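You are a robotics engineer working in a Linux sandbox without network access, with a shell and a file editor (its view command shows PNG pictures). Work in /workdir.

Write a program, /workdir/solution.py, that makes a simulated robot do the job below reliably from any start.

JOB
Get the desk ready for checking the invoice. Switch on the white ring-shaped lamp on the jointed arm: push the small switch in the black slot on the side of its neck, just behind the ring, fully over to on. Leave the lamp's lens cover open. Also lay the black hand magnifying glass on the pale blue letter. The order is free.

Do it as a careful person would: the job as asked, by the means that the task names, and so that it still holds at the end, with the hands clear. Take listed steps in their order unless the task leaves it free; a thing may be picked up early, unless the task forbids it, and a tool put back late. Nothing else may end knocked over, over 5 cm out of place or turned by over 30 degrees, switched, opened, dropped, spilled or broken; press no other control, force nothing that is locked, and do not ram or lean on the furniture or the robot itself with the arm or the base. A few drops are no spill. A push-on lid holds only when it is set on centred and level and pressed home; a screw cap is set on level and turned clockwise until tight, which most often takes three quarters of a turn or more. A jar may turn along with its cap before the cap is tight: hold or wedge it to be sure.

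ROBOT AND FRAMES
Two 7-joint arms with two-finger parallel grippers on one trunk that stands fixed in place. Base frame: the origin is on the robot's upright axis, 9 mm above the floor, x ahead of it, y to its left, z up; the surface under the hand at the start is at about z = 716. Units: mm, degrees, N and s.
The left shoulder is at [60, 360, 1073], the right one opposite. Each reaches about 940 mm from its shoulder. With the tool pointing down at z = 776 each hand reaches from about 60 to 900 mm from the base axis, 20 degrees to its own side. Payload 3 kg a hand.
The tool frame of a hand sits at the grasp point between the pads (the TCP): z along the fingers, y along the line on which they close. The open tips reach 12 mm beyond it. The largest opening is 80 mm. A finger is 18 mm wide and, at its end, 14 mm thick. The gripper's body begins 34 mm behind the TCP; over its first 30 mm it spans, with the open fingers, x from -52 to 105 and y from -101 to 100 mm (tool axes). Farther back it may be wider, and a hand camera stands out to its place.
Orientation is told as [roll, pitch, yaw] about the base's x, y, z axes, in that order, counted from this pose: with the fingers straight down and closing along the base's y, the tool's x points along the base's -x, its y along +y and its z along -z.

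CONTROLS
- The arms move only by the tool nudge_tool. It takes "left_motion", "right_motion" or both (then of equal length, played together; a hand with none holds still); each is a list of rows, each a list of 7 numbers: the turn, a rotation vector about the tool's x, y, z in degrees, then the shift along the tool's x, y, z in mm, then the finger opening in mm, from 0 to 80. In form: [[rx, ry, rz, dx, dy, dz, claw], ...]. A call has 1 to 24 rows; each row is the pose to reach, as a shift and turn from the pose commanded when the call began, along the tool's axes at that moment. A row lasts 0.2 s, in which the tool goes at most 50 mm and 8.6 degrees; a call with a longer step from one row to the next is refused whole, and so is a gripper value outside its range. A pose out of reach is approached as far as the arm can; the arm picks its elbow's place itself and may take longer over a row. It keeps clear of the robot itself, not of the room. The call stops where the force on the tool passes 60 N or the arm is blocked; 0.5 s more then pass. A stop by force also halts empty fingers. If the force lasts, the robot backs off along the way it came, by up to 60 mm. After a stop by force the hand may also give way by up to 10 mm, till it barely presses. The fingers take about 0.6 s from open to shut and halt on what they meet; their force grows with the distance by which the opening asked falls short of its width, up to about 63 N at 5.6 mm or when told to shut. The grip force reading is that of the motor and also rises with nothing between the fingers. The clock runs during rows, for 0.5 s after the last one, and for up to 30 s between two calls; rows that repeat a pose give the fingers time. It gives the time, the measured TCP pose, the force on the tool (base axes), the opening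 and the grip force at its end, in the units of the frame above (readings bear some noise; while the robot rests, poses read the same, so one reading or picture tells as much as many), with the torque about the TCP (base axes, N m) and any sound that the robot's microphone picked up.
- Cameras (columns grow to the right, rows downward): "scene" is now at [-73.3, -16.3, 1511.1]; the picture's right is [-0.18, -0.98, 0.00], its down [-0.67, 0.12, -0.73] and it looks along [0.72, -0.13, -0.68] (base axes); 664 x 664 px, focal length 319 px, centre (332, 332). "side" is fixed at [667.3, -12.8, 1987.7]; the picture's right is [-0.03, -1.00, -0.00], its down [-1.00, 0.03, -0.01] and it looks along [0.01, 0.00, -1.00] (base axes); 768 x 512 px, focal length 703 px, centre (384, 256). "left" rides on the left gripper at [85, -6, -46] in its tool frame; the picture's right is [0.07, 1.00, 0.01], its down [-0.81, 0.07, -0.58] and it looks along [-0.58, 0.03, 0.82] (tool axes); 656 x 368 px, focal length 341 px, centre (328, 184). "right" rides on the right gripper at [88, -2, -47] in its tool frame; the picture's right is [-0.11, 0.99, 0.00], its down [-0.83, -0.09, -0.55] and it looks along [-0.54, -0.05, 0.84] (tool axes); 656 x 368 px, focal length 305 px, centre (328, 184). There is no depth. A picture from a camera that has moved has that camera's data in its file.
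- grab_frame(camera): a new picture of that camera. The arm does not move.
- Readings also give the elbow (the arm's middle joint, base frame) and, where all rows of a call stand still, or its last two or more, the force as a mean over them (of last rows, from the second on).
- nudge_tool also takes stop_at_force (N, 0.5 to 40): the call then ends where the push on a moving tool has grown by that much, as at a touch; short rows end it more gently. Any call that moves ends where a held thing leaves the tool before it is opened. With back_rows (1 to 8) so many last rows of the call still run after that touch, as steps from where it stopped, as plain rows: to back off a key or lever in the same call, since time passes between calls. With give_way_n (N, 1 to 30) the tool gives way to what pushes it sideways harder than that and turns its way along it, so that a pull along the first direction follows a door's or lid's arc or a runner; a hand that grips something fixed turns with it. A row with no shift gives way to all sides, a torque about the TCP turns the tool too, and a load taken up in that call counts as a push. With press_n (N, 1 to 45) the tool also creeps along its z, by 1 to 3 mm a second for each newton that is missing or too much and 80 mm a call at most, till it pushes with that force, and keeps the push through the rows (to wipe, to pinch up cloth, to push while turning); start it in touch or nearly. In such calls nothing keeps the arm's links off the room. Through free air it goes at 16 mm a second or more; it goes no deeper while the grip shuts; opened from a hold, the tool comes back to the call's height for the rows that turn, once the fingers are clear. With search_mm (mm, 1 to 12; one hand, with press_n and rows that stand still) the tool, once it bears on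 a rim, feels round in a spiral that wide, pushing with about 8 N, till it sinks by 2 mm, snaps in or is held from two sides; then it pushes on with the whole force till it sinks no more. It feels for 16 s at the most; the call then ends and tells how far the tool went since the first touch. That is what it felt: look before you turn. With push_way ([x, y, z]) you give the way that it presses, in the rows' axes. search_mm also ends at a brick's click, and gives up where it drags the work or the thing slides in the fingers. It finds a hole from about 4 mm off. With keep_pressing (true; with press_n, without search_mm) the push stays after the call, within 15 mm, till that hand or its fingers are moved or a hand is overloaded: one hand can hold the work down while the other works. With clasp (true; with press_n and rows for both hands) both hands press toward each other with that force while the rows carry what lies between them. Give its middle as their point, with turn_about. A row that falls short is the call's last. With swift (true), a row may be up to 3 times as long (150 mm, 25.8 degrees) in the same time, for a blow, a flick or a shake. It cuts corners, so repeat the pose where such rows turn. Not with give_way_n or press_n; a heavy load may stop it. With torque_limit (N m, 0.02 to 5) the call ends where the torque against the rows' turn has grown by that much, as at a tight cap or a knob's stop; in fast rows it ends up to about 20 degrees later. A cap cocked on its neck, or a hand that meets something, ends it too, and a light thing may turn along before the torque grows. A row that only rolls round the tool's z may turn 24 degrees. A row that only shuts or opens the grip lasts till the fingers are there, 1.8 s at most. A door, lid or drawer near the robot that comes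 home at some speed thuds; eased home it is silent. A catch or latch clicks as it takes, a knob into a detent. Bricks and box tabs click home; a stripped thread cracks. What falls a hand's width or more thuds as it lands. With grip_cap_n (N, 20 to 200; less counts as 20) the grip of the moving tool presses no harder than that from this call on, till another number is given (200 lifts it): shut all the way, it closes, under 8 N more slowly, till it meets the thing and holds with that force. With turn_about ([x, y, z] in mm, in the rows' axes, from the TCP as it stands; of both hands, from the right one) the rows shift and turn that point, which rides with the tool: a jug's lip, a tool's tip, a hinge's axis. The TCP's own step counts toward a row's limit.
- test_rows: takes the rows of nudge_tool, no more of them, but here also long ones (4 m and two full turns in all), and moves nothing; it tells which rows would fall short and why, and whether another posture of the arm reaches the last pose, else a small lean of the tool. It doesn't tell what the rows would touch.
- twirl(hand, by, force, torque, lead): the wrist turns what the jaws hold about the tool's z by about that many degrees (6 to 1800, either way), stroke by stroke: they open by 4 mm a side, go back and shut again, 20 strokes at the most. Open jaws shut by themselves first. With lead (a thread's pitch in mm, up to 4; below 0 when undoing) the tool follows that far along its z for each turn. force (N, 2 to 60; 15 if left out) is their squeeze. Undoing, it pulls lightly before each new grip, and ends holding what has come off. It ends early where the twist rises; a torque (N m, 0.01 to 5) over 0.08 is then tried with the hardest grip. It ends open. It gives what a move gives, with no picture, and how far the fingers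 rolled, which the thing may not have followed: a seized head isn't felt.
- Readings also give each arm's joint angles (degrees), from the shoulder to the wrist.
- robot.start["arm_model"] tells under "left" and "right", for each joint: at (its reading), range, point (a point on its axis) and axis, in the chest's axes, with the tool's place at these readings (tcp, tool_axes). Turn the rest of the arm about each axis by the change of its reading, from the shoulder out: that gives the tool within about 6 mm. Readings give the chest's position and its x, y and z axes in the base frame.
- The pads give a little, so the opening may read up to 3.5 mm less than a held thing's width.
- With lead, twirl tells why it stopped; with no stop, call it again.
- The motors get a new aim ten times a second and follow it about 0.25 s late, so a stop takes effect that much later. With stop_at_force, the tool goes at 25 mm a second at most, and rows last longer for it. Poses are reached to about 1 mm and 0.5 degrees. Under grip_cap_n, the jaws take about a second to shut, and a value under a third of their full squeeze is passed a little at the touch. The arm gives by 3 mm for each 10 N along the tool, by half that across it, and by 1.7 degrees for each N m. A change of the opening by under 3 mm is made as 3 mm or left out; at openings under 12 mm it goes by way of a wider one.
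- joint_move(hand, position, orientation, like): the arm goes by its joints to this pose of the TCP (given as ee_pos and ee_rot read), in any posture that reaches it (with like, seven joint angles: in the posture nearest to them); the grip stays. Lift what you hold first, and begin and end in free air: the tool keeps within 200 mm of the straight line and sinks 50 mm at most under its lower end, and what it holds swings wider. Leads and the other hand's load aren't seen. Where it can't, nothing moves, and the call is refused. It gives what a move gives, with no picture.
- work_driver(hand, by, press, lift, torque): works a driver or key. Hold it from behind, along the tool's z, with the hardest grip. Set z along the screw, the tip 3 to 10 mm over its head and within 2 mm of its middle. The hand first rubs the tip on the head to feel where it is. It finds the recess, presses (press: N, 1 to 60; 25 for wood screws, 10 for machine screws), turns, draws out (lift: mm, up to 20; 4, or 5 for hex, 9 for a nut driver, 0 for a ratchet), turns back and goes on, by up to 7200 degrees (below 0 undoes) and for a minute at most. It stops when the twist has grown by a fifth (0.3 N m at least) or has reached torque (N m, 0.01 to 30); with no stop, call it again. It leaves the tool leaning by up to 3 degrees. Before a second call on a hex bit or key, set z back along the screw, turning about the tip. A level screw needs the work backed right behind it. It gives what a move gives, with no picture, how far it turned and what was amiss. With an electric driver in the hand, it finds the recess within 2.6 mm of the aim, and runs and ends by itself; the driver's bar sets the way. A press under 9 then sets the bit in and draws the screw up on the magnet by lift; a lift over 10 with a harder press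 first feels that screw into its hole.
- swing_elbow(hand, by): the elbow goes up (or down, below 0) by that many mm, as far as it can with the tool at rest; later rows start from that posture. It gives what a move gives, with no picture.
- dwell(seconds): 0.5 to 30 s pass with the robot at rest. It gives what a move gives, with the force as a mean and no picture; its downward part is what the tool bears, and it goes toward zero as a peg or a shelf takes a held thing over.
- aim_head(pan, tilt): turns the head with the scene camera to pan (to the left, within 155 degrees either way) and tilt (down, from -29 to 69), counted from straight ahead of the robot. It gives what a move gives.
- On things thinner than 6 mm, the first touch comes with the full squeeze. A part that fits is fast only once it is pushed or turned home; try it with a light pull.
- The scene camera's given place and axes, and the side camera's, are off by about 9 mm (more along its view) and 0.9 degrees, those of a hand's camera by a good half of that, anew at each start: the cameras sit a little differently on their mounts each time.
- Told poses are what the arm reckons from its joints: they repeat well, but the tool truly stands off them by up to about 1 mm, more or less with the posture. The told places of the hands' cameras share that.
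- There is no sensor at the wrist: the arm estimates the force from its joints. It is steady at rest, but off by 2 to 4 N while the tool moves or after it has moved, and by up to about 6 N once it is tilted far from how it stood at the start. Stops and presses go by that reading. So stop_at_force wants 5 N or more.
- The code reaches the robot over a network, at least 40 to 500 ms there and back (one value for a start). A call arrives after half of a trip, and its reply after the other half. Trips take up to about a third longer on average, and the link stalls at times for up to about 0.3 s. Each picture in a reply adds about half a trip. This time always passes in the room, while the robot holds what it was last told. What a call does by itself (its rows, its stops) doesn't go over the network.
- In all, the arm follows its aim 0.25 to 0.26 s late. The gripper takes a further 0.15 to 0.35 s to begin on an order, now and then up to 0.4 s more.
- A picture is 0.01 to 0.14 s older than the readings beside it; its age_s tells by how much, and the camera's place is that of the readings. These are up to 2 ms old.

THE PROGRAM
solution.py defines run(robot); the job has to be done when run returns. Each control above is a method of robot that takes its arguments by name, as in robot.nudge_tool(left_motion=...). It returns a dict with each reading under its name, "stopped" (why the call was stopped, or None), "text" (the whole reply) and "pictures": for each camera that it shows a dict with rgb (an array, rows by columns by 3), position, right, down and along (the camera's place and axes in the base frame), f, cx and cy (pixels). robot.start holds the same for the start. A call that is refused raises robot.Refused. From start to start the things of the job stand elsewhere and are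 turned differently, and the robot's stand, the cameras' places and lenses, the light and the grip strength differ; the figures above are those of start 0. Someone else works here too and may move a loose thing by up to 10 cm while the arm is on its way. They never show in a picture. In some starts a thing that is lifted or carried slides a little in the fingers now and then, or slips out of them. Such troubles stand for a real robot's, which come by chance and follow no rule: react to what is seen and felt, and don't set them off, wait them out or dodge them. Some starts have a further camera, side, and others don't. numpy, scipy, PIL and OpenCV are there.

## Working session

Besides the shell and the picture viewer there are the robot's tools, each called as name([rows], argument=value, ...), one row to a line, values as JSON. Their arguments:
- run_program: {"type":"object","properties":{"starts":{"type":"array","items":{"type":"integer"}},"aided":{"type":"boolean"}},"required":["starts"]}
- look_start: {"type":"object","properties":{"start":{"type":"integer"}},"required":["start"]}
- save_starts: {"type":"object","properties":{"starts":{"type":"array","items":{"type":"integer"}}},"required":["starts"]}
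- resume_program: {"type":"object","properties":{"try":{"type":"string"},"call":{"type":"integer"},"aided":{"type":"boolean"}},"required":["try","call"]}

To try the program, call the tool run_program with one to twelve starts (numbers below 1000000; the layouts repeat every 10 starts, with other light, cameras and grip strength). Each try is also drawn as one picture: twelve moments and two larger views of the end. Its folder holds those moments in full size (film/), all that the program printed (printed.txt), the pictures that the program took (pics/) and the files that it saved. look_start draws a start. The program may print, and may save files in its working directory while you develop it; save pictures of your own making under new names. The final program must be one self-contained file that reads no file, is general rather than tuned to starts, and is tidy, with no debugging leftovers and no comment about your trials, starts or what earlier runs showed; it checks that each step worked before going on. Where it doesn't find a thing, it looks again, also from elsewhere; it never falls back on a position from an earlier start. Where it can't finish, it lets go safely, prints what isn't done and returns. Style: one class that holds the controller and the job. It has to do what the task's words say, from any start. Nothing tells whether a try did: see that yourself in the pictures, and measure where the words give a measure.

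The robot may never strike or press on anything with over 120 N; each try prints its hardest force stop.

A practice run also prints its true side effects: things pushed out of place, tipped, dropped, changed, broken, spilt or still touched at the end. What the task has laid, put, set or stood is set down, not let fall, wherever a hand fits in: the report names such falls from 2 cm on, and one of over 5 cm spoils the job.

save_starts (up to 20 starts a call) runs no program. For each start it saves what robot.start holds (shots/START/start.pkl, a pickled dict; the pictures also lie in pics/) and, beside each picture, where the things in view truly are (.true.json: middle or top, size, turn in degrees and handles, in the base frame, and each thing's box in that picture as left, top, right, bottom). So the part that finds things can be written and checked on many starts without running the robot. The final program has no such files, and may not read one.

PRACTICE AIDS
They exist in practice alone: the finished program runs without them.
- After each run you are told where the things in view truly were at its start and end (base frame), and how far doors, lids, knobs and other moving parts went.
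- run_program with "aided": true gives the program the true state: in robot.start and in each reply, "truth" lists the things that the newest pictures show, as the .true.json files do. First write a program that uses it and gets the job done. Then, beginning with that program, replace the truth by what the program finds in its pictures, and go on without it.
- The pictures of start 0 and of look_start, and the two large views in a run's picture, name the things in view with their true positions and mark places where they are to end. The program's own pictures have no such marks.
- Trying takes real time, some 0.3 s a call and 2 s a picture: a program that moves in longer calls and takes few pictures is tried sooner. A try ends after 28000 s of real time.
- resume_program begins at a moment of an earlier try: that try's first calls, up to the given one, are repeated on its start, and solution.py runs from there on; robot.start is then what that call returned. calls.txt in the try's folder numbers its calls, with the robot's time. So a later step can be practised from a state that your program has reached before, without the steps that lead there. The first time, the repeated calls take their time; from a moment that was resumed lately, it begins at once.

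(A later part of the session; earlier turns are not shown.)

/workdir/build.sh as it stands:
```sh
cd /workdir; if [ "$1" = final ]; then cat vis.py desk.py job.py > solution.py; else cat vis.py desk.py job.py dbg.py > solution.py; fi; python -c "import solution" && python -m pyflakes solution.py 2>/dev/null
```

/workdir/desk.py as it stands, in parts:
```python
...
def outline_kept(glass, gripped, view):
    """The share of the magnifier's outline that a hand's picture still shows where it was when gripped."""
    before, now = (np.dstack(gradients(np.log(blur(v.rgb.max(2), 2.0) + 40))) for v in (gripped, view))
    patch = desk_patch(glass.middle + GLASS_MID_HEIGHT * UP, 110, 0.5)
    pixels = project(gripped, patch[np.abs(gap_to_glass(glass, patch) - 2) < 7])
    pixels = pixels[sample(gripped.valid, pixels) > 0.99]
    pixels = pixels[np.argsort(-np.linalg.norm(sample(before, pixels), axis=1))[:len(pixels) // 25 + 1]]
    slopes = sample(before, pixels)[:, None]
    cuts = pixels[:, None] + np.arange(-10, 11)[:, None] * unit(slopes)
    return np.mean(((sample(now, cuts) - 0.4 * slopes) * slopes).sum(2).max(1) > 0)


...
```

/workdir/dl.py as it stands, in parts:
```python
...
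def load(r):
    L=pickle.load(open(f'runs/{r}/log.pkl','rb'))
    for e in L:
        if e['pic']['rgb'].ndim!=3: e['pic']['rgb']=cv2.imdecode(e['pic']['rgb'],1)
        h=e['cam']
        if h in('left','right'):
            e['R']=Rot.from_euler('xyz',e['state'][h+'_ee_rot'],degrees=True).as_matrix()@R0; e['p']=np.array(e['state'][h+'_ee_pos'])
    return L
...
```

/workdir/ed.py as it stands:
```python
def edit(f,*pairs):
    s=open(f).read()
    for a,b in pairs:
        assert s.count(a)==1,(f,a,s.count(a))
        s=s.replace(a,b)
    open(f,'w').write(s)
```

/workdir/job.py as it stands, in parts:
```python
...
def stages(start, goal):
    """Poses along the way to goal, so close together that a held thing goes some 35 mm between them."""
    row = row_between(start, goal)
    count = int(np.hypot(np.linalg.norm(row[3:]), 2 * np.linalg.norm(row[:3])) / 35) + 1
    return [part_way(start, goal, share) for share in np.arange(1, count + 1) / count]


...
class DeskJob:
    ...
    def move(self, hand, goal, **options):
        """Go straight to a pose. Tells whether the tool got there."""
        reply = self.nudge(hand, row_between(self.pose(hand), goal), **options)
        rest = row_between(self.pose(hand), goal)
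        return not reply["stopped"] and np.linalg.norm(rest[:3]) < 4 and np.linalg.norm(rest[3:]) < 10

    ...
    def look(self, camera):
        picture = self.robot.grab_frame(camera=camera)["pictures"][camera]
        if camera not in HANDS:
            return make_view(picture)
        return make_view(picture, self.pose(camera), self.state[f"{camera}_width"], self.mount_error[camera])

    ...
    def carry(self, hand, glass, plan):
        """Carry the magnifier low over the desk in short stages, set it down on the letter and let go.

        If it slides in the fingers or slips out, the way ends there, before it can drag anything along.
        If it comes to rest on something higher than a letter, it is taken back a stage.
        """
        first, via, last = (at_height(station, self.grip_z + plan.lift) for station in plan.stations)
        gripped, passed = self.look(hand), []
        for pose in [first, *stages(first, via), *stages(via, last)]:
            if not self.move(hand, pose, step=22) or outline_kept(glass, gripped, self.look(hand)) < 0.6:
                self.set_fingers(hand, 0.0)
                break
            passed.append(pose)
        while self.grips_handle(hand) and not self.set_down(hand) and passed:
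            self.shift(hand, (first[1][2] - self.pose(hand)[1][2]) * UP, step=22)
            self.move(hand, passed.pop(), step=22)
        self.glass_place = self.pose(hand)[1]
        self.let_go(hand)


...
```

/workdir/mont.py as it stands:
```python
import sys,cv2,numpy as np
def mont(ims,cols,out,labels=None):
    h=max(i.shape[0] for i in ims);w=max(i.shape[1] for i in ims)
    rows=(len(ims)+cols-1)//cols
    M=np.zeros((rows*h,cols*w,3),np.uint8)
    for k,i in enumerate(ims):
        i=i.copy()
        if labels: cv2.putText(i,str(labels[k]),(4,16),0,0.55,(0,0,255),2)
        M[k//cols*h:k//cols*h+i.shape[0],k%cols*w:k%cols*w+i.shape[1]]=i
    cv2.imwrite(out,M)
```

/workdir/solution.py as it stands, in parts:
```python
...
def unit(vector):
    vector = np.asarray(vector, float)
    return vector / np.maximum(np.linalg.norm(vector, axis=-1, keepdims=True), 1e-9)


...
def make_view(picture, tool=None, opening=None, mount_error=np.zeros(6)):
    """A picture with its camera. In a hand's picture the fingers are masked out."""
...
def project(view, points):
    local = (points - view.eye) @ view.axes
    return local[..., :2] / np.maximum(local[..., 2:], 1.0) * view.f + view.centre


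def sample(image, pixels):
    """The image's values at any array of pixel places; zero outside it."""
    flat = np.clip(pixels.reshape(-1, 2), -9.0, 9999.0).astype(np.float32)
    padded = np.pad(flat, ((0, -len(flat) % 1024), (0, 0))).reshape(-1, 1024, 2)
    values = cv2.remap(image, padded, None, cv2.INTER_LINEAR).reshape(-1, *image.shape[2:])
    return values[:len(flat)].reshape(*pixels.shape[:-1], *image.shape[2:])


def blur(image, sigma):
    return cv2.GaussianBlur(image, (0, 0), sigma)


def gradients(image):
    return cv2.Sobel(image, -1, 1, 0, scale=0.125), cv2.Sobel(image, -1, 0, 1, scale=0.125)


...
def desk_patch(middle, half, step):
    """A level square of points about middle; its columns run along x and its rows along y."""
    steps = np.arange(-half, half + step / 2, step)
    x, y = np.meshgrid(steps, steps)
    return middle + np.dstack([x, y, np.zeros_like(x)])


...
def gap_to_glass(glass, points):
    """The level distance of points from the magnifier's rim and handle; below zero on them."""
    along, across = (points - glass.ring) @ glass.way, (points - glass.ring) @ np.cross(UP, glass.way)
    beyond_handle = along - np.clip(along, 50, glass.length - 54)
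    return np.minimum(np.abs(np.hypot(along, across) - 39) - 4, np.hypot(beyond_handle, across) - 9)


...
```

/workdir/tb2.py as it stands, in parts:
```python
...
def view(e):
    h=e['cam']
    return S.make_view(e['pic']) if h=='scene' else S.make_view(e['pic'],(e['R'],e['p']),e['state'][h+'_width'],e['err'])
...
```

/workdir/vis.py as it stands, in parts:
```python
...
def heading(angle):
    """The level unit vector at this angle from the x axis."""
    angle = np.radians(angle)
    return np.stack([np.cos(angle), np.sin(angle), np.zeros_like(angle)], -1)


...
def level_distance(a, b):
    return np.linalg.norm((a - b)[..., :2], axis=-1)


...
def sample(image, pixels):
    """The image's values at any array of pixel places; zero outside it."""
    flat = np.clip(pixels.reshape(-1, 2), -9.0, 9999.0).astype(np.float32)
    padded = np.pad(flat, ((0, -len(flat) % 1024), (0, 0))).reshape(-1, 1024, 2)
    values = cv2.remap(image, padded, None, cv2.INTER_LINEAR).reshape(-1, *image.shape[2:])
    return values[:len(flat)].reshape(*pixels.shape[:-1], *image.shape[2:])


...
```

```bash
cd /workdir && cat dl.py; cat > ok1.py <<'E'
import re,sys,numpy as np,cv2
from types import SimpleNamespace as NS
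from dl import load
import solution as S
from scipy.spatial.transform import Rotation
def mk(e):
    h=e['cam']; st=e['state']
    pose=(Rotation.from_euler('xyz',st[h+'_ee_rot'],degrees=True).as_matrix()@S.TOOL_DOWN,np.array(st[h+'_ee_pos'],float))
    return S.make_view(e['pic'],pose,st[h+'_width'],e['err'])
def carries(r):
    L=load(r); out=[]; cur=None; glass=None; last=None
    for l in open(f'runs/{r}/trace.txt'):
        if l.startswith('measure_glass'):
            m=re.search(r'ring=(\[.*?\]).*length=([\d.]+) middle=(\[.*?\])',l)
            ring,mid=np.array(eval(m[1])),np.array(eval(m[3])); glass=NS(ring=ring,middle=mid,length=float(m[2]),way=S.unit(mid-ring))
        if l.startswith('pick_up -> True'): cur=[]; out.append((glass,cur))
        elif l.startswith('lower_to') or l.startswith('find_glass'): cur=None
        elif l.startswith('  grab') and cur is not None:
            last=int(l.split('#')[1])
            if not cur: cur.append(mk(L[last]))
        elif l.startswith('outline_kept') and cur is not None: cur.append(mk(L[last]))
    return [o for o in out if len(o[1])>1]
if __name__=='__main__':
    from mont import mont
    ims=[];lab=[]
    for r in sys.argv[1:]:
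        for glass,vs in carries(r):
            g=vs[0]
            before=np.dstack(S.gradients(np.log(S.blur(g.rgb.max(2),2.0)+40)))
            patch=S.desk_patch(glass.middle+9*S.UP,110,.5)
            px=S.project(g,patch[np.abs(S.gap_to_glass(glass,patch)-2)<7]); px=px[S.sample(g.valid,px)>.99]
            px=px[np.argsort(-np.linalg.norm(S.sample(before,px),axis=1))[:len(px)//25+1]].astype(int)
            for k in (0,-2,-1):
                im=vs[k].rgb.astype(np.uint8)[...,::-1].copy(); im[px[:,1],px[:,0]]=(0,0,255)
                ims.append(cv2.resize(im,(492,276),interpolation=cv2.INTER_AREA)); lab.append(f'{r} {k}')
    mont(ims,3,'v/a.png',lab)
E
python ok1.py 021_start5 021_start44 021_start33 021_start16
```

```text
import pickle,cv2,numpy as np,json,glob
from scipy.spatial.transform import Rotation as Rot
R0=np.diag([-1.,1,-1]); Z=np.array([0,0,1.])
def load(r):
    L=pickle.load(open(f'runs/{r}/log.pkl','rb'))
    for e in L:
        if e['pic']['rgb'].ndim!=3: e['pic']['rgb']=cv2.imdecode(e['pic']['rgb'],1)
        h=e['cam']
        if h in('left','right'):
            e['R']=Rot.from_euler('xyz',e['state'][h+'_ee_rot'],degrees=True).as_matrix()@R0; e['p']=np.array(e['state'][h+'_ee_pos'])
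    return L
def shot(s):
    d=pickle.load(open(f'shots/{s}/start.pkl','rb')); T={}
    for f in glob.glob(f'shots/{s}/pics/*.true.json'):
        for t in json.load(open(f))['things']: T[t['name']]=t
    return d,T
def lamp_truth(T):
    cv=T.get('magnifier lamp lens cover'); sw=T.get('magnifier lamp switch')
    if cv: n=np.array(cv['axis']); n/=np.linalg.norm(n); u=np.cross(Z,n)
    else: u=np.array([*sw['axis'][:2],0]); u/=np.linalg.norm(u)
    if sw: c=np.array(sw['centre'])-sw['now']*(.453*u-.8915*Z)
    else: c=np.array(cv['pivot'])-56.8*u+32.2*n+54*Z
    return np.r_[c,np.degrees(np.arctan2(u[1],u[0]))%360,27.]
def axes(yaw,tilt):
    y,t=np.radians([yaw,tilt]); u=np.array([np.cos(y),np.sin(y),0])
    return np.c_[np.sin(t)*u-np.cos(t)*Z,np.cross(u,Z),np.cos(t)*u+np.sin(t)*Z]
```

View /workdir/v/a.png

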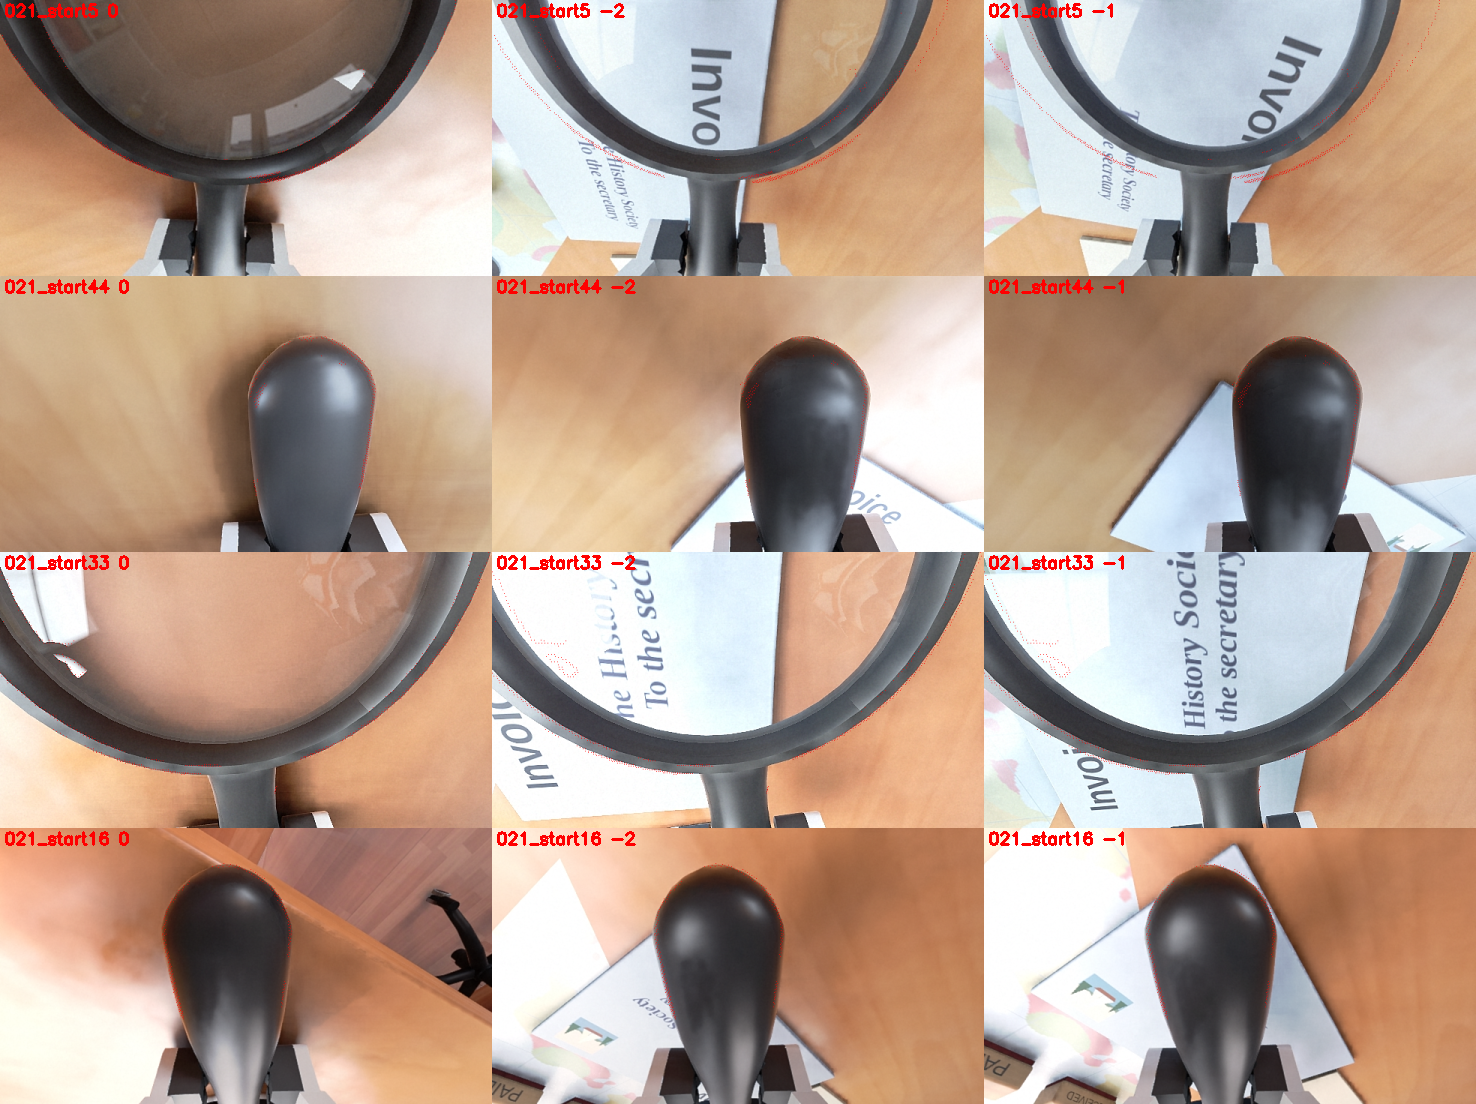

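```bash
cd /workdir && python - <<'E'
from ed import edit
edit('desk.py',('''    pixels = project(gripped, patch[np.abs(gap_to_glass(glass, patch) - 2) < 7])
''','''    border = (np.abs(gap_to_glass(glass, patch) - 2) < 7) & (level_distance(patch, glass.ring) > 38)
    pixels = project(gripped, patch[border])
'''))
E
sh build.sh; cat > ok2.py <<'E'
from ok1 import *
import glob,lp
for r in sys.argv[1:]:
    for glass,vs in carries(r):
        print(r,' '.join('%.2f'%S.outline_kept(glass,vs[0],v) for v in vs[1:]))
way=-S.heading(-139.); mid=np.array([167,-817,729.]); glass=NS(middle=mid,way=way,length=193.,ring=mid-54.5*way)
fs=sorted(f.split('/')[-1][:-4] for f in glob.glob('runs/020_start44/pics/*.png'))
g=lp.view('020_start44','178_right',22.5,'017_start44')
print(' '.join('%s:%.2f'%(f[:3],S.outline_kept(glass,g,lp.view('020_start44',f,22.5,'017_start44'))) for f in fs[:40]))
print([S.outline_kept(glass,g,lp.view(r,f,22.5,'017_start44')) for r,f in (('018_start44','177_right'),('019_start44','175_right'))])
E
python ok2.py 021_start33 021_start44 021_start34 021_start5 021_start23 021_start16
```

```text
021_start33 0.99 0.99 0.99 0.99 0.99 0.99 0.99 0.99 0.99
021_start44 0.95 0.95 0.93 0.89 0.85 0.83 0.82 0.83 0.83 0.83 0.83 0.83 0.83
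021_start34 1.00 1.00 0.99 0.98 0.98 0.95 0.98 0.98 0.98 0.98 0.97 0.98
021_start5 1.00 1.00 0.95 0.87 0.90 0.88 0.81 0.81 0.79 0.79 0.79 0.02
021_start23 0.96 0.96 0.96 0.96 0.96 0.96 0.96 0.96 0.96
021_start16 1.00 1.00 1.00 1.00 1.00 1.00 1.00 1.00 1.00
171:0.82 172:0.82 178:1.00 180:0.33 182:0.25 184:0.69 189:0.73 194:1.00 196:0.34 198:0.31 201:0.29 205:0.73 210:1.00 213:0.62 216:0.70 221:1.00 223:0.41 226:0.29 228:0.43 232:0.70 238:0.98 240:0.38 243:0.62 248:0.97 251:0.51 253:0.10 255:0.53 259:0.67 265:1.00 267:0.63 269:0.17 271:0.58 275:0.71 281:1.00 283:0.60 285:0.22 287:0.53 291:0.78 297:0.95 299:0.59
[np.float64(0.488), np.float64(0.64)]
```

```bash
cd /workdir && cat > ok3.py <<'E'
from ok1 import *
import glob,lp
fs=sorted(f.split('/')[-1][:-4] for f in glob.glob('runs/020_start44/pics/*.png'))
g=lp.view('020_start44','178_right',22.5,'017_start44')
way=S.unit(g.tool[0][:,0]*[1,1,0]); mid=np.r_[g.tool[1][:2],729.]-32*way; glass=NS(middle=mid,way=way,length=193.,ring=mid-54.5*way); print(mid,way)
print(' '.join('%s:%.2f'%(f[:3],S.outline_kept(glass,g,lp.view('020_start44',f,22.5,'017_start44'))) for f in fs[:55]))
print([S.outline_kept(glass,g,lp.view(r,f,22.5,'017_start44')) for r,f in (('018_start44','177_right'),('019_start44','175_right'))])
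from mont import mont
before=np.dstack(S.gradients(np.log(S.blur(g.rgb.max(2),2.0)+40)))
patch=S.desk_patch(glass.middle+9*S.UP,110,.5)
px=S.project(g,patch[np.abs(S.gap_to_glass(glass,patch)-2)<7]); px=px[S.sample(g.valid,px)>.99]
px=px[np.argsort(-np.linalg.norm(S.sample(before,px),axis=1))[:len(px)//25+1]].astype(int)
ims=[]
for v in (g,lp.view('018_start44','177_right',22.5,'017_start44'),lp.view('019_start44','175_right',22.5,'017_start44')):
    im=v.rgb.astype(np.uint8)[...,::-1].copy(); im[px[:,1],px[:,0]]=(0,255,0); ims.append(im[:,200:600])
mont(ims,3,'v/a.png',list('abc'))
E
python ok3.py
```

```text
[ 164.05192513 -779.52492279  729.        ] [ 0.52731375  0.84967064 -0.        ]
171:0.97 172:0.98 178:1.00 180:0.99 182:0.99 184:0.99 189:0.47 194:0.97 196:0.97 198:0.99 201:0.97 205:0.44 210:0.54 213:0.33 216:0.47 221:1.00 223:0.99 226:0.99 228:0.99 232:0.43 238:0.87 240:0.34 243:0.24 248:0.52 251:0.46 253:0.46 255:0.47 259:0.37 265:0.98 267:0.98 269:0.99 271:0.96 275:0.47 281:0.87 283:0.86 285:0.86 287:0.86 291:0.47 297:0.54 299:0.31 302:0.42 307:0.89 309:0.94 312:0.88 314:0.96 318:0.41 323:0.91 325:0.91 327:0.94 330:0.90 334:0.47 339:0.54 341:0.46 343:0.47 345:0.46
[np.float64(0.5), np.float64(0.553763440860215)]
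```

View /workdir/v/a.png

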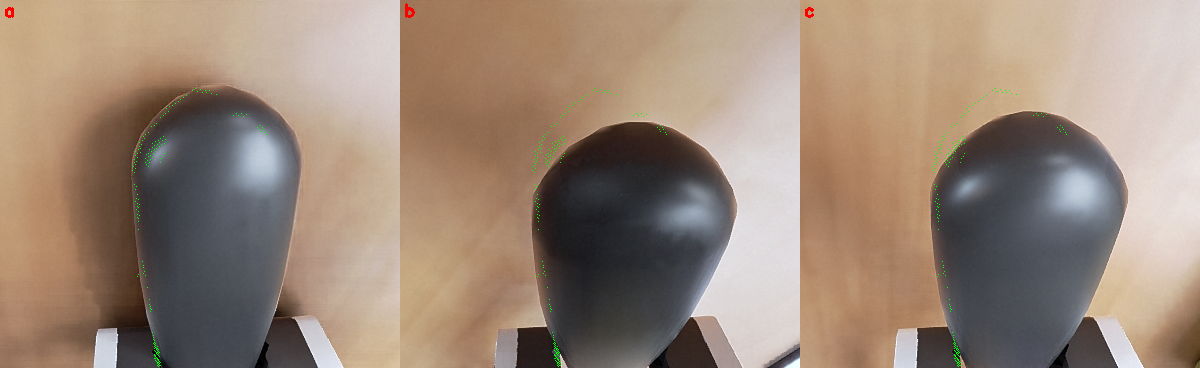

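```bash
cd /workdir && python - <<'E'
from ed import edit
edit('desk.py',('''    border = (np.abs(gap_to_glass(glass, patch) - 2) < 7) & (level_distance(patch, glass.ring) > 38)
    pixels = project(gripped, patch[border])
''','''    border = (np.abs(gap_to_glass(glass, patch) - 4) < 9) & (level_distance(patch, glass.ring) > 38)
    pixels = project(gripped, patch[border & (level_distance(patch, gripped.tool[1]) > 50)])
'''),('len(pixels) // 25 + 1','len(pixels) // 40 + 1'))
E
sh build.sh; python ok3.py; python ok2.py 021_start33 021_start44 021_start34 021_start5 021_start23 021_start16 | head -6
```

```text
[ 164.05192513 -779.52492279  729.        ] [ 0.52731375  0.84967064 -0.        ]
171:1.00 172:1.00 178:1.00 180:1.00 182:1.00 184:1.00 189:0.20 194:1.00 196:1.00 198:1.00 201:1.00 205:0.19 210:0.21 213:0.16 216:0.13 221:1.00 223:1.00 226:1.00 228:1.00 232:0.20 238:1.00 240:0.11 243:0.06 248:0.18 251:0.16 253:0.17 255:0.16 259:0.17 265:1.00 267:1.00 269:1.00 271:0.96 275:0.21 281:1.00 283:1.00 285:1.00 287:1.00 291:0.20 297:0.22 299:0.16 302:0.07 307:1.00 309:1.00 312:1.00 314:1.00 318:0.20 323:1.00 325:1.00 327:1.00 330:1.00 334:0.20 339:0.21 341:0.18 343:0.19 345:0.18
[np.float64(0.23333333333333334), np.float64(0.43333333333333335)]
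021_start33 1.00 1.00 1.00 1.00 1.00 1.00 1.00 1.00 1.00
021_start44 0.99 0.99 0.96 0.88 0.80 0.79 0.79 0.79 0.79 0.79 0.79 0.79 0.80
021_start34 1.00 1.00 0.97 0.93 0.93 0.93 0.93 0.93 0.93 0.93 0.93 0.93
021_start5 1.00 1.00 0.93 0.91 0.97 0.93 0.86 0.85 0.84 0.84 0.84 0.00
021_start23 1.00 1.00 1.00 1.00 1.00 1.00 1.00 1.00 1.00
021_start16 1.00 1.00 1.00 1.00 1.00 1.00 1.00 1.00 1.00
```

```bash
cd /workdir && python - <<'E'
from ed import edit
edit('vis.py',('-len(flat) % 1024','1024 - len(flat) % 1024'))
edit('job.py',('''        for pose in [first, *stages(first, via), *stages(via, last)]:
            if not self.move(hand, pose, step=22) or outline_kept(glass, gripped, self.look(hand)) < 0.6:
''','''        for pose in [first, *stages(first, via), *stages(via, last)]:
            arrived = self.move(hand, pose, step=22)
            if not arrived or (passed and outline_kept(glass, gripped, self.look(hand)) < 0.65):
'''))
E
sh build.sh; awk 'length>118' vis.py desk.py job.py
```

```text
(no output)
```

run_program(starts=[100,101,102,103,104,105,106,107,108,109,113,114], aided=true)

```text
start 100: the program ran to its end; ended at 193 s after 153 calls; force stops 0; side effects: none; picture: runs/022_start100/film.png
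truly, at the start (base frame, mm): magnifier lamp switch middle [833.0, 175.0, 1076.0], slid to 0.0 (shut 0.0, open 14.0); magnifying glass middle [503.0, -453.0, 725.0], turned 75.0 degrees; blue letter middle [764.0, -176.0, 719.0], turned -2.0 degrees; magnifier lamp lens cover middle [762.0, 85.0, 1067.0], turned to 104.6 degrees (shut 0.0, open 110.0)
truly, at the end (base frame, mm): magnifier lamp switch middle [825.0, 168.0, 1049.0], slid to 14.0 (shut 0.0, open 14.0); magnifying glass middle [766.0, -172.0, 729.0], turned 51.0 degrees; blue letter middle [767.0, -174.0, 719.0], turned 0.0 degrees
truly, parts that move: magnifier lamp switch slides from 0 (shut) to 14 (open) mm: 0 at the start, 0 to 14 on the way, 14 at the end; magnifier lamp lens cover turns from 0 (shut) to 110 (open) degrees: 104.6 at the start, 104.3 to 104.6 on the way, 104.3 at the end; magnifier lamp upper arm turns from -15 (shut) to 85 (open) degrees: -15 at the start, -15 to -14.9 on the way, -14.9 at the end; magnifier lamp head turns from -80 (shut) to 40 (open) degrees: 10 at the start, 9.9 to 10 on the way, 9.9 at the end; letter scale pan slides from -2 (shut) to 52 (open) mm: 35.7 at the start, 35.7 to 52 on the way, 52 at the end; radio power switch slides from 0 (shut) to 14 (open) mm: 0 at the start, 0 to 0 on the way, 0 at the end; radio volume dial turns from 0 (shut) to 240 (open) degrees: 0 at the start, 0 to 0 on the way, 0 at the end; radio tuning dial turns from 0 (shut) to 280 (open) degrees: 35 at the start, 35 to 35 on the way, 35 at the end
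The lamp is switched on.
The magnifying glass lies on the blue letter.

start 101: the program ran to its end; ended at 116 s after 101 calls; force stops 0; side effects: none; picture: runs/022_start101/film.png
truly, at the start (base frame, mm): magnifier lamp switch middle [876.0, 112.0, 1087.0], slid to 0.0 (shut 0.0, open 14.0); magnifying glass middle [667.0, -386.0, 737.0], turned 98.0 degrees; blue letter middle [808.0, -316.0, 730.0], turned -7.0 degrees; magnifier lamp lens cover middle [809.0, 19.0, 1079.0], turned to 104.9 degrees (shut 0.0, open 110.0)
truly, at the end (base frame, mm): magnifier lamp switch middle [871.0, 107.0, 1071.0], slid to 14.0 (shut 0.0, open 14.0); magnifying glass middle [794.0, -310.0, 741.0], turned 132.0 degrees; blue letter middle [810.0, -315.0, 730.0], turned -6.0 degrees
truly, parts that move: magnifier lamp switch slides from 0 (shut) to 14 (open) mm: 0 at the start, 0 to 14 on the way, 14 at the end; magnifier lamp lens cover turns from 0 (shut) to 110 (open) degrees: 104.9 at the start, 104.7 to 104.9 on the way, 104.7 at the end; magnifier lamp head turns from -80 (shut) to 40 (open) degrees: 10 at the start, 10 to 10 on the way, 10 at the end; magnifier lamp upper arm turns from -15 (shut) to 85 (open) degrees: -15 at the start, -15 to -14.9 on the way, -14.9 at the end; letter scale pan slides from -2 (shut) to 52 (open) mm: 35.9 at the start, 35.9 to 40 on the way, 40 at the end; radio power switch slides from 0 (shut) to 14 (open) mm: 0 at the start, 0 to 0 on the way, 0 at the end; radio volume dial turns from 0 (shut) to 240 (open) degrees: 0 at the start, 0 to 0 on the way, 0 at the end; radio tuning dial turns from 0 (shut) to 280 (open) degrees: 35 at the start, 35 to 35 on the way, 35 at the end
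The lamp is switched on.
The magnifying glass lies on the blue letter.

start 102: the program ran to its end; ended at 108 s after 111 calls; force stops 0; side effects: none; picture: runs/022_start102/film.png
truly, at the start (base frame, mm): magnifier lamp switch middle [801.0, 269.0, 1079.0], slid to 0.0 (shut 0.0, open 14.0); magnifying glass middle [533.0, -309.0, 729.0], turned 1.0 degrees; blue letter middle [765.0, -128.0, 722.0], turned -92.0 degrees; magnifier lamp lens cover middle [740.0, 171.0, 1070.0], turned to 103.6 degrees (shut 0.0, open 110.0); magnifier lamp head middle [783.0, 209.0, 969.0], turned to 10.0 degrees (shut -80.0, open 40.0); magnifier lamp upper arm middle [934.0, 344.0, 1166.0], turned to -15.0 degrees (shut -15.0, open 85.0)
truly, at the end (base frame, mm): magnifier lamp switch middle [797.0, 263.0, 1062.0], slid to 14.0 (shut 0.0, open 14.0); magnifying glass middle [770.0, -131.0, 733.0], turned 65.0 degrees; blue letter middle [767.0, -127.0, 722.0], turned -90.0 degrees
truly, parts that move: magnifier lamp switch slides from 0 (shut) to 14 (open) mm: 0 at the start, 0 to 14 on the way, 14 at the end; magnifier lamp lens cover turns from 0 (shut) to 110 (open) degrees: 103.6 at the start, 103.4 to 103.6 on the way, 103.4 at the end; magnifier lamp head turns from -80 (shut) to 40 (open) degrees: 10 at the start, 10 to 10 on the way, 10 at the end; magnifier lamp upper arm turns from -15 (shut) to 85 (open) degrees: -15 at the start, -15 to -14.9 on the way, -14.9 at the end; letter scale pan slides from -2 (shut) to 52 (open) mm: 35.9 at the start, 35.9 to 41.1 on the way, 41.1 at the end; radio power switch slides from 0 (shut) to 14 (open) mm: 0 at the start, 0 to 0 on the way, 0 at the end; radio volume dial turns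 from 0 (shut) to 240 (open) degrees: 0 at the start, 0 to 0 on the way, 0 at the end; radio tuning dial turns from 0 (shut) to 280 (open) degrees: 35 at the start, 35 to 35 on the way, 35 at the end
The lamp is switched on.
The magnifying glass lies on the blue letter.

start 103: the program ran to its end; ended at 299 s after 299 calls; force stops 0; side effects: none; picture: runs/022_start103/film.png
truly, at the start (base frame, mm): magnifier lamp switch middle [816.0, 271.0, 1089.0], slid to 0.0 (shut 0.0, open 14.0); magnifying glass middle [565.0, 26.0, 738.0], turned -82.0 degrees; blue letter middle [780.0, -110.0, 732.0], turned -89.0 degrees; magnifier lamp lens cover middle [752.0, 170.0, 1074.0], turned to 98.2 degrees (shut 0.0, open 110.0)
truly, at the end (base frame, mm): magnifier lamp switch middle [812.0, 264.0, 1071.0], slid to 14.0 (shut 0.0, open 14.0); magnifying glass middle [781.0, -105.0, 742.0], turned -60.0 degrees; blue letter middle [785.0, -108.0, 732.0], turned -87.0 degrees
truly, parts that move: magnifier lamp switch slides from 0 (shut) to 14 (open) mm: 0 at the start, 0 to 14 on the way, 14 at the end; magnifier lamp lens cover turns from 0 (shut) to 110 (open) degrees: 98.2 at the start, 97.7 to 98.2 on the way, 97.7 at the end; magnifier lamp head turns from -80 (shut) to 40 (open) degrees: 10 at the start, 10 to 10 on the way, 10 at the end; magnifier lamp upper arm turns from -15 (shut) to 85 (open) degrees: -15 at the start, -15 to -14.9 on the way, -14.9 at the end; letter scale pan slides from -2 (shut) to 52 (open) mm: 35.5 at the start, 35.5 to 40.8 on the way, 40.8 at the end; radio power switch slides from 0 (shut) to 14 (open) mm: 0 at the start, 0 to 0 on the way, 0 at the end; radio tuning dial turns from 0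 (shut) to 280 (open) degrees: 35 at the start, 35 to 35 on the way, 35 at the end; magnifier lamp lower arm turns from -5 (shut) to 60 (open) degrees: 55 at the start, 55 to 55.3 on the way, 55.3 at the end
The lamp is switched on.
The magnifying glass lies on the blue letter.

start 104: the program ran to its end; ended at 149 s after 118 calls; force stops 0; side effects: none; picture: runs/022_start104/film.png
truly, at the start (base frame, mm): magnifier lamp switch middle [738.0, -491.0, 1089.0], slid to 0.0 (shut 0.0, open 14.0); magnifying glass middle [167.0, -817.0, 738.0], turned -139.0 degrees; blue letter middle [394.0, -767.0, 732.0], turned -36.0 degrees; magnifier lamp lens cover middle [627.0, -512.0, 1083.0], turned to 107.0 degrees (shut 0.0, open 110.0); magnifier lamp head middle [681.0, -518.0, 978.0], turned to 10.0 degrees (shut -80.0, open 40.0)
truly, at the end (base frame, mm): magnifier lamp switch middle [731.0, -491.0, 1070.0], slid to 14.0 (shut 0.0, open 14.0); magnifying glass middle [400.0, -766.0, 743.0], turned -95.0 degrees; blue letter middle [396.0, -767.0, 732.0], turned -35.0 degrees; magnifier lamp lens cover middle [626.0, -512.0, 1074.0], turned to 106.7 degrees (shut 0.0, open 110.0); small cabinet door middle [540.0, 817.0, 1079.0], turned to 10.3 degrees (shut 0.0, open 95.0); magnifier lamp head middle [682.0, -518.0, 971.0], turned to 10.0 degrees (shut -80.0, open 40.0)
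truly, parts that move: magnifier lamp switch slides from 0 (shut) to 14 (open) mm: 0 at the start, 0 to 14 on the way, 14 at the end; magnifier lamp lens cover turns from 0 (shut) to 110 (open) degrees: 107 at the start, 106.7 to 107 on the way, 106.7 at the end; magnifier lamp head turns from -80 (shut) to 40 (open) degrees: 10 at the start, 10 to 10 on the way, 10 at the end; small cabinet door turns from 0 (shut) to 95 (open) degrees: 10.3 at the start, 10.3 to 10.3 on the way, 10.3 at the end; magnifier lamp upper arm turns from -15 (shut) to 85 (open) degrees: -15 at the start, -15 to -14.5 on the way, -14.5 at the end; letter scale pan slides from -2 (shut) to 52 (open) mm: 35.9 at the start, 35.9 to 43.9 on the way, 43.9 at the end; radio power switch slides from 0 (shut) to 14 (open) mm: 0 at the start, 0 to 0 on the way, 0 at the end; radio volume dial turns from 0 (shut) to 240 (open) degrees: 0 at the start, 0 to 0 on the way, 0 at the end
The lamp is switched on.
The magnifying glass lies on the blue letter.

start 105: the program ran to its end; ended at 128 s after 117 calls; force stops 0; side effects: none; picture: runs/022_start105/film.png
truly, at the start (base frame, mm): magnifier lamp switch middle [695.0, 299.0, 1087.0], slid to 0.0 (shut 0.0, open 14.0); magnifying glass middle [404.0, -172.0, 737.0], turned 153.0 degrees; blue letter middle [653.0, -80.0, 730.0], turned 89.0 degrees; magnifier lamp lens cover middle [630.0, 205.0, 1078.0], turned to 104.3 degrees (shut 0.0, open 110.0); magnifier lamp upper arm middle [833.0, 367.0, 1174.0], turned to -15.0 degrees (shut -15.0, open 85.0); magnifier lamp head middle [673.0, 240.0, 976.0], turned to 10.0 degrees (shut -80.0, open 40.0); letter scale pan middle [633.0, 288.0, 851.0], slid to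 35.9 (shut -2.0, open 52.0)
truly, at the end (base frame, mm): magnifier lamp switch middle [688.0, 292.0, 1060.0], slid to 14.0 (shut 0.0, open 14.0); magnifying glass middle [640.0, -77.0, 741.0], turned -72.0 degrees; blue letter middle [656.0, -78.0, 730.0], turned 90.0 degrees
truly, parts that move: magnifier lamp switch slides from 0 (shut) to 14 (open) mm: 0 at the start, 0 to 14 on the way, 14 at the end; magnifier lamp lens cover turns from 0 (shut) to 110 (open) degrees: 104.3 at the start, 104 to 104.3 on the way, 104 at the end; magnifier lamp upper arm turns from -15 (shut) to 85 (open) degrees: -15 at the start, -15 to -14.9 on the way, -14.9 at the end; magnifier lamp head turns from -80 (shut) to 40 (open) degrees: 10 at the start, 9.9 to 10 on the way, 9.9 at the end; letter scale pan slides from -2 (shut) to 52 (open) mm: 35.9 at the start, 35.9 to 52 on the way, 52 at the end; radio power switch slides from 0 (shut) to 14 (open) mm: 0 at the start, 0 to 0 on the way, 0 at the end; radio volume dial turns from 0 (shut) to 240 (open) degrees: 0 at the start, 0 to 0 on the way, 0 at the end; radio tuning dial turns from 0 (shut) to 280 (open) degrees: 35 at the start, 35 to 35 on the way, 35 at the end
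The lamp is switched on.
The magnifying glass lies on the blue letter.

start 106: the program ran to its end; ended at 136 s after 119 calls; force stops 0; side effects: none; picture: runs/022_start106/film.png
truly, at the start (base frame, mm): magnifier lamp switch middle [809.0, 219.0, 1080.0], slid to 0.0 (shut 0.0, open 14.0); magnifying glass middle [504.0, -233.0, 730.0], turned 31.0 degrees; blue letter middle [741.0, -148.0, 723.0], turned -89.0 degrees; magnifier lamp lens cover middle [742.0, 124.0, 1070.0], turned to 102.1 degrees (shut 0.0, open 110.0); magnifier lamp upper arm middle [947.0, 286.0, 1167.0], turned to -15.0 degrees (shut -15.0, open 85.0); magnifier lamp head middle [787.0, 160.0, 970.0], turned to 10.0 degrees (shut -80.0, open 40.0)
truly, at the end (base frame, mm): magnifier lamp switch middle [802.0, 211.0, 1053.0], slid to 14.0 (shut 0.0, open 14.0); magnifying glass middle [743.0, -152.0, 735.0], turned -71.0 degrees; blue letter middle [745.0, -146.0, 723.0], turned -87.0 degrees
truly, parts that move: magnifier lamp switch slides from 0 (shut) to 14 (open) mm: 0 at the start, 0 to 14 on the way, 14 at the end; magnifier lamp lens cover turns from 0 (shut) to 110 (open) degrees: 102.1 at the start, 101.8 to 102.1 on the way, 101.8 at the end; magnifier lamp upper arm turns from -15 (shut) to 85 (open) degrees: -15 at the start, -15 to -14.9 on the way, -15 at the end; magnifier lamp head turns from -80 (shut) to 40 (open) degrees: 10 at the start, 9.8 to 10 on the way, 9.8 at the end; letter scale pan slides from -2 (shut) to 52 (open) mm: 35.5 at the start, 35.5 to 52 on the way, 52 at the end; radio power switch slides from 0 (shut) to 14 (open) mm: 0 at the start, 0 to 0 on the way, 0 at the end; radio volume dial turns from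 0 (shut) to 240 (open) degrees: 0 at the start, 0 to 0 on the way, 0 at the end; radio tuning dial turns from 0 (shut) to 280 (open) degrees: 35 at the start, 35 to 35 on the way, 35 at the end
The lamp is switched on.
The magnifying glass lies on the blue letter.

start 107: the program ran to its end; ended at 123 s after 114 calls; force stops 0; side effects: none; picture: runs/022_start107/film.png
truly, at the start (base frame, mm): magnifier lamp switch middle [667.0, 389.0, 1076.0], slid to 0.0 (shut 0.0, open 14.0); magnifying glass middle [446.0, -244.0, 726.0], turned 95.0 degrees; blue letter middle [649.0, 23.0, 719.0], turned -76.0 degrees; magnifier lamp lens cover middle [606.0, 290.0, 1066.0], turned to 102.4 degrees (shut 0.0, open 110.0); magnifier lamp head middle [648.0, 328.0, 966.0], turned to 10.0 degrees (shut -80.0, open 40.0); magnifier lamp upper arm middle [800.0, 465.0, 1163.0], turned to -15.0 degrees (shut -15.0, open 85.0); letter scale pan middle [609.0, 375.0, 840.0], slid to 35.4 (shut -2.0, open 52.0)
truly, at the end (base frame, mm): magnifier lamp switch middle [662.0, 382.0, 1058.0], slid to 14.0 (shut 0.0, open 14.0); magnifying glass middle [648.0, 26.0, 730.0], turned 73.0 degrees; blue letter middle [651.0, 24.0, 719.0], turned -75.0 degrees; magnifier lamp lens cover middle [606.0, 288.0, 1059.0], turned to 102.2 degrees (shut 0.0, open 110.0); magnifier lamp upper arm middle [799.0, 463.0, 1159.0], turned to -14.8 degrees (shut -15.0, open 85.0)
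truly, parts that move: magnifier lamp switch slides from 0 (shut) to 14 (open) mm: 0 at the start, 0 to 14 on the way, 14 at the end; magnifier lamp lens cover turns from 0 (shut) to 110 (open) degrees: 102.4 at the start, 102.2 to 102.4 on the way, 102.2 at the end; magnifier lamp head turns from -80 (shut) to 40 (open) degrees: 10 at the start, 10 to 10 on the way, 10 at the end; magnifier lamp upper arm turns from -15 (shut) to 85 (open) degrees: -15 at the start, -15 to -14.8 on the way, -14.8 at the end; letter scale pan slides from -2 (shut) to 52 (open) mm: 35.4 at the start, 35.4 to 41.8 on the way, 41.8 at the end; radio power switch slides from 0 (shut) to 14 (open) mm: 0 at the start, 0 to 0 on the way, 0 at the end; radio volume dial turns from 0 (shut) to 240 (open) degrees: 0 at the start, 0 to 0 on the way, 0 at the end; radio tuning dial turns from 0 (shut) to 280 (open) degrees: 35 at the start, 35 to 35 on the way, 35 at the end
The lamp is switched on.
The magnifying glass lies on the blue letter.

start 108: the program ran to its end; ended at 186 s after 166 calls; force stops 0; side effects: none; picture: runs/022_start108/film.png
truly, at the start (base frame, mm): magnifier lamp switch middle [900.0, 67.0, 1082.0], slid to 0.0 (shut 0.0, open 14.0); magnifying glass middle [579.0, -380.0, 731.0], turned -148.0 degrees; blue letter middle [806.0, -308.0, 725.0], turned -94.0 degrees
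truly, at the end (base frame, mm): magnifier lamp switch middle [893.0, 60.0, 1054.0], slid to 14.0 (shut 0.0, open 14.0); magnifying glass middle [810.0, -295.0, 736.0], turned 93.0 degrees; blue letter middle [811.0, -307.0, 725.0], turned -90.0 degrees
truly, parts that move: magnifier lamp switch slides from 0 (shut) to 14 (open) mm: 0 at the start, 0 to 14 on the way, 14 at the end; magnifier lamp lens cover turns from 0 (shut) to 110 (open) degrees: 104.4 at the start, 103.9 to 104.4 on the way, 103.9 at the end; magnifier lamp head turns from -80 (shut) to 40 (open) degrees: 10 at the start, 9.7 to 10 on the way, 9.7 at the end; magnifier lamp upper arm turns from -15 (shut) to 85 (open) degrees: -15 at the start, -15 to -14.9 on the way, -14.9 at the end; letter scale pan slides from -2 (shut) to 52 (open) mm: 35.4 at the start, 35.4 to 52 on the way, 52 at the end; radio power switch slides from 0 (shut) to 14 (open) mm: 0 at the start, 0 to 0 on the way, 0 at the end; radio volume dial turns from 0 (shut) to 240 (open) degrees: 0 at the start, 0 to 0 on the way, 0 at the end; radio tuning dial turns from 0 (shut) to 280 (open) degrees: 35 at the start, 35 to 35 on the way, 35 at the end
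The lamp is switched on.
The magnifying glass lies on the blue letter.

start 109: the program ran to its end; ended at 131 s after 115 calls; force stops 0; side effects: none; picture: runs/022_start109/film.png
truly, at the start (base frame, mm): magnifier lamp switch middle [813.0, 316.0, 1076.0], slid to 0.0 (shut 0.0, open 14.0); magnifying glass middle [535.0, -235.0, 726.0], turned 31.0 degrees; blue letter middle [761.0, -125.0, 720.0], turned -3.0 degrees; magnifier lamp lens cover middle [746.0, 217.0, 1062.0], turned to 98.6 degrees (shut 0.0, open 110.0); magnifier lamp head middle [792.0, 256.0, 966.0], turned to 10.0 degrees (shut -80.0, open 40.0); magnifier lamp upper arm middle [948.0, 387.0, 1163.0], turned to -15.0 degrees (shut -15.0, open 85.0); letter scale pan middle [752.0, 300.0, 840.0], slid to 35.5 (shut -2.0, open 52.0)
truly, at the end (base frame, mm): magnifier lamp switch middle [806.0, 308.0, 1049.0], slid to 14.0 (shut 0.0, open 14.0); magnifying glass middle [766.0, -122.0, 730.0], turned -19.0 degrees; blue letter middle [763.0, -123.0, 720.0], turned -1.0 degrees
truly, parts that move: magnifier lamp switch slides from 0 (shut) to 14 (open) mm: 0 at the start, 0 to 14 on the way, 14 at the end; magnifier lamp lens cover turns from 0 (shut) to 110 (open) degrees: 98.6 at the start, 98.3 to 98.6 on the way, 98.3 at the end; magnifier lamp head turns from -80 (shut) to 40 (open) degrees: 10 at the start, 9.9 to 10 on the way, 9.9 at the end; magnifier lamp upper arm turns from -15 (shut) to 85 (open) degrees: -15 at the start, -15 to -14.9 on the way, -14.9 at the end; letter scale pan slides from -2 (shut) to 52 (open) mm: 35.5 at the start, 35.5 to 52 on the way, 52 at the end; radio power switch slides from 0 (shut) to 14 (open)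 mm: 0 at the start, 0 to 0 on the way, 0 at the end; radio volume dial turns from 0 (shut) to 240 (open) degrees: 0 at the start, 0 to 0 on the way, 0 at the end; radio tuning dial turns from 0 (shut) to 280 (open) degrees: 35 at the start, 35 to 35 on the way, 35 at the end
The lamp is switched on.
The magnifying glass lies on the blue letter.

start 113: the program ran to its end; ended at 118 s after 106 calls; force stops 0; side effects: none; picture: runs/022_start113/film.png
truly, at the start (base frame, mm): magnifier lamp switch middle [816.0, 271.0, 1089.0], slid to 0.0 (shut 0.0, open 14.0); magnifying glass middle [565.0, 26.0, 738.0], turned -82.0 degrees; blue letter middle [780.0, -110.0, 732.0], turned -89.0 degrees; magnifier lamp lens cover middle [752.0, 171.0, 1074.0], turned to 98.2 degrees (shut 0.0, open 110.0)
truly, at the end (base frame, mm): magnifier lamp switch middle [811.0, 265.0, 1073.0], slid to 14.0 (shut 0.0, open 14.0); magnifying glass middle [786.0, -112.0, 742.0], turned -59.0 degrees; blue letter middle [784.0, -109.0, 732.0], turned -88.0 degrees
truly, parts that move: magnifier lamp switch slides from 0 (shut) to 14 (open) mm: 0 at the start, 0 to 14 on the way, 14 at the end; magnifier lamp lens cover turns from 0 (shut) to 110 (open) degrees: 98.2 at the start, 98 to 98.2 on the way, 98 at the end; magnifier lamp upper arm turns from -15 (shut) to 85 (open) degrees: -15 at the start, -15 to -14.9 on the way, -14.9 at the end; magnifier lamp head turns from -80 (shut) to 40 (open) degrees: 10 at the start, 10 to 10 on the way, 10 at the end; letter scale pan slides from -2 (shut) to 52 (open) mm: 35.5 at the start, 35.5 to 39.4 on the way, 39.4 at the end; radio power switch slides from 0 (shut) to 14 (open) mm: 0 at the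 start, 0 to 0 on the way, 0 at the end; radio volume dial turns from 0 (shut) to 240 (open) degrees: 0 at the start, 0 to 0 on the way, 0 at the end; radio tuning dial turns from 0 (shut) to 280 (open) degrees: 35 at the start, 35 to 35 on the way, 35 at the end
The lamp is switched on.
The magnifying glass lies on the blue letter.

start 114: the program ran to its end; ended at 118 s after 105 calls; force stops 0; side effects: none; picture: runs/022_start114/film.png
truly, at the start (base frame, mm): magnifier lamp switch middle [738.0, -491.0, 1089.0], slid to 0.0 (shut 0.0, open 14.0); magnifying glass middle [167.0, -817.0, 738.0], turned -139.0 degrees; blue letter middle [394.0, -767.0, 732.0], turned -36.0 degrees; magnifier lamp lens cover middle [627.0, -512.0, 1083.0], turned to 107.0 degrees (shut 0.0, open 110.0); magnifier lamp head middle [681.0, -517.0, 978.0], turned to 10.0 degrees (shut -80.0, open 40.0)
truly, at the end (base frame, mm): magnifier lamp switch middle [731.0, -490.0, 1072.0], slid to 14.0 (shut 0.0, open 14.0); magnifying glass middle [394.0, -771.0, 743.0], turned -71.0 degrees; blue letter middle [395.0, -766.0, 732.0], turned -35.0 degrees; magnifier lamp lens cover middle [627.0, -512.0, 1077.0], turned to 106.8 degrees (shut 0.0, open 110.0); magnifier lamp head middle [682.0, -518.0, 973.0], turned to 10.0 degrees (shut -80.0, open 40.0)
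truly, parts that move: magnifier lamp switch slides from 0 (shut) to 14 (open) mm: 0 at the start, 0 to 14 on the way, 14 at the end; magnifier lamp lens cover turns from 0 (shut) to 110 (open) degrees: 107 at the start, 106.8 to 107 on the way, 106.8 at the end; magnifier lamp head turns from -80 (shut) to 40 (open) degrees: 10 at the start, 10 to 10 on the way, 10 at the end; magnifier lamp upper arm turns from -15 (shut) to 85 (open) degrees: -15 at the start, -15 to -14.7 on the way, -14.7 at the end; letter scale pan slides from -2 (shut) to 52 (open) mm: 35.9 at the start, 35.9 to 41.3 on the way, 41.3 at the end; radio power switch slides from 0 (shut) to 14 (open) mm: 0 at the start, 0 to 0 on the way, 0 at the end; radio volume dial turns from 0 (shut) to 240 (open) degrees: 0 at the start, 0 to 0 on the way, 0 at the end; radio tuning dial turns from 0 (shut) to 280 (open) degrees: 35 at the start, 35 to 35 on the way, 35 at the end
The lamp is switched on.
The magnifying glass lies on the blue letter.
```

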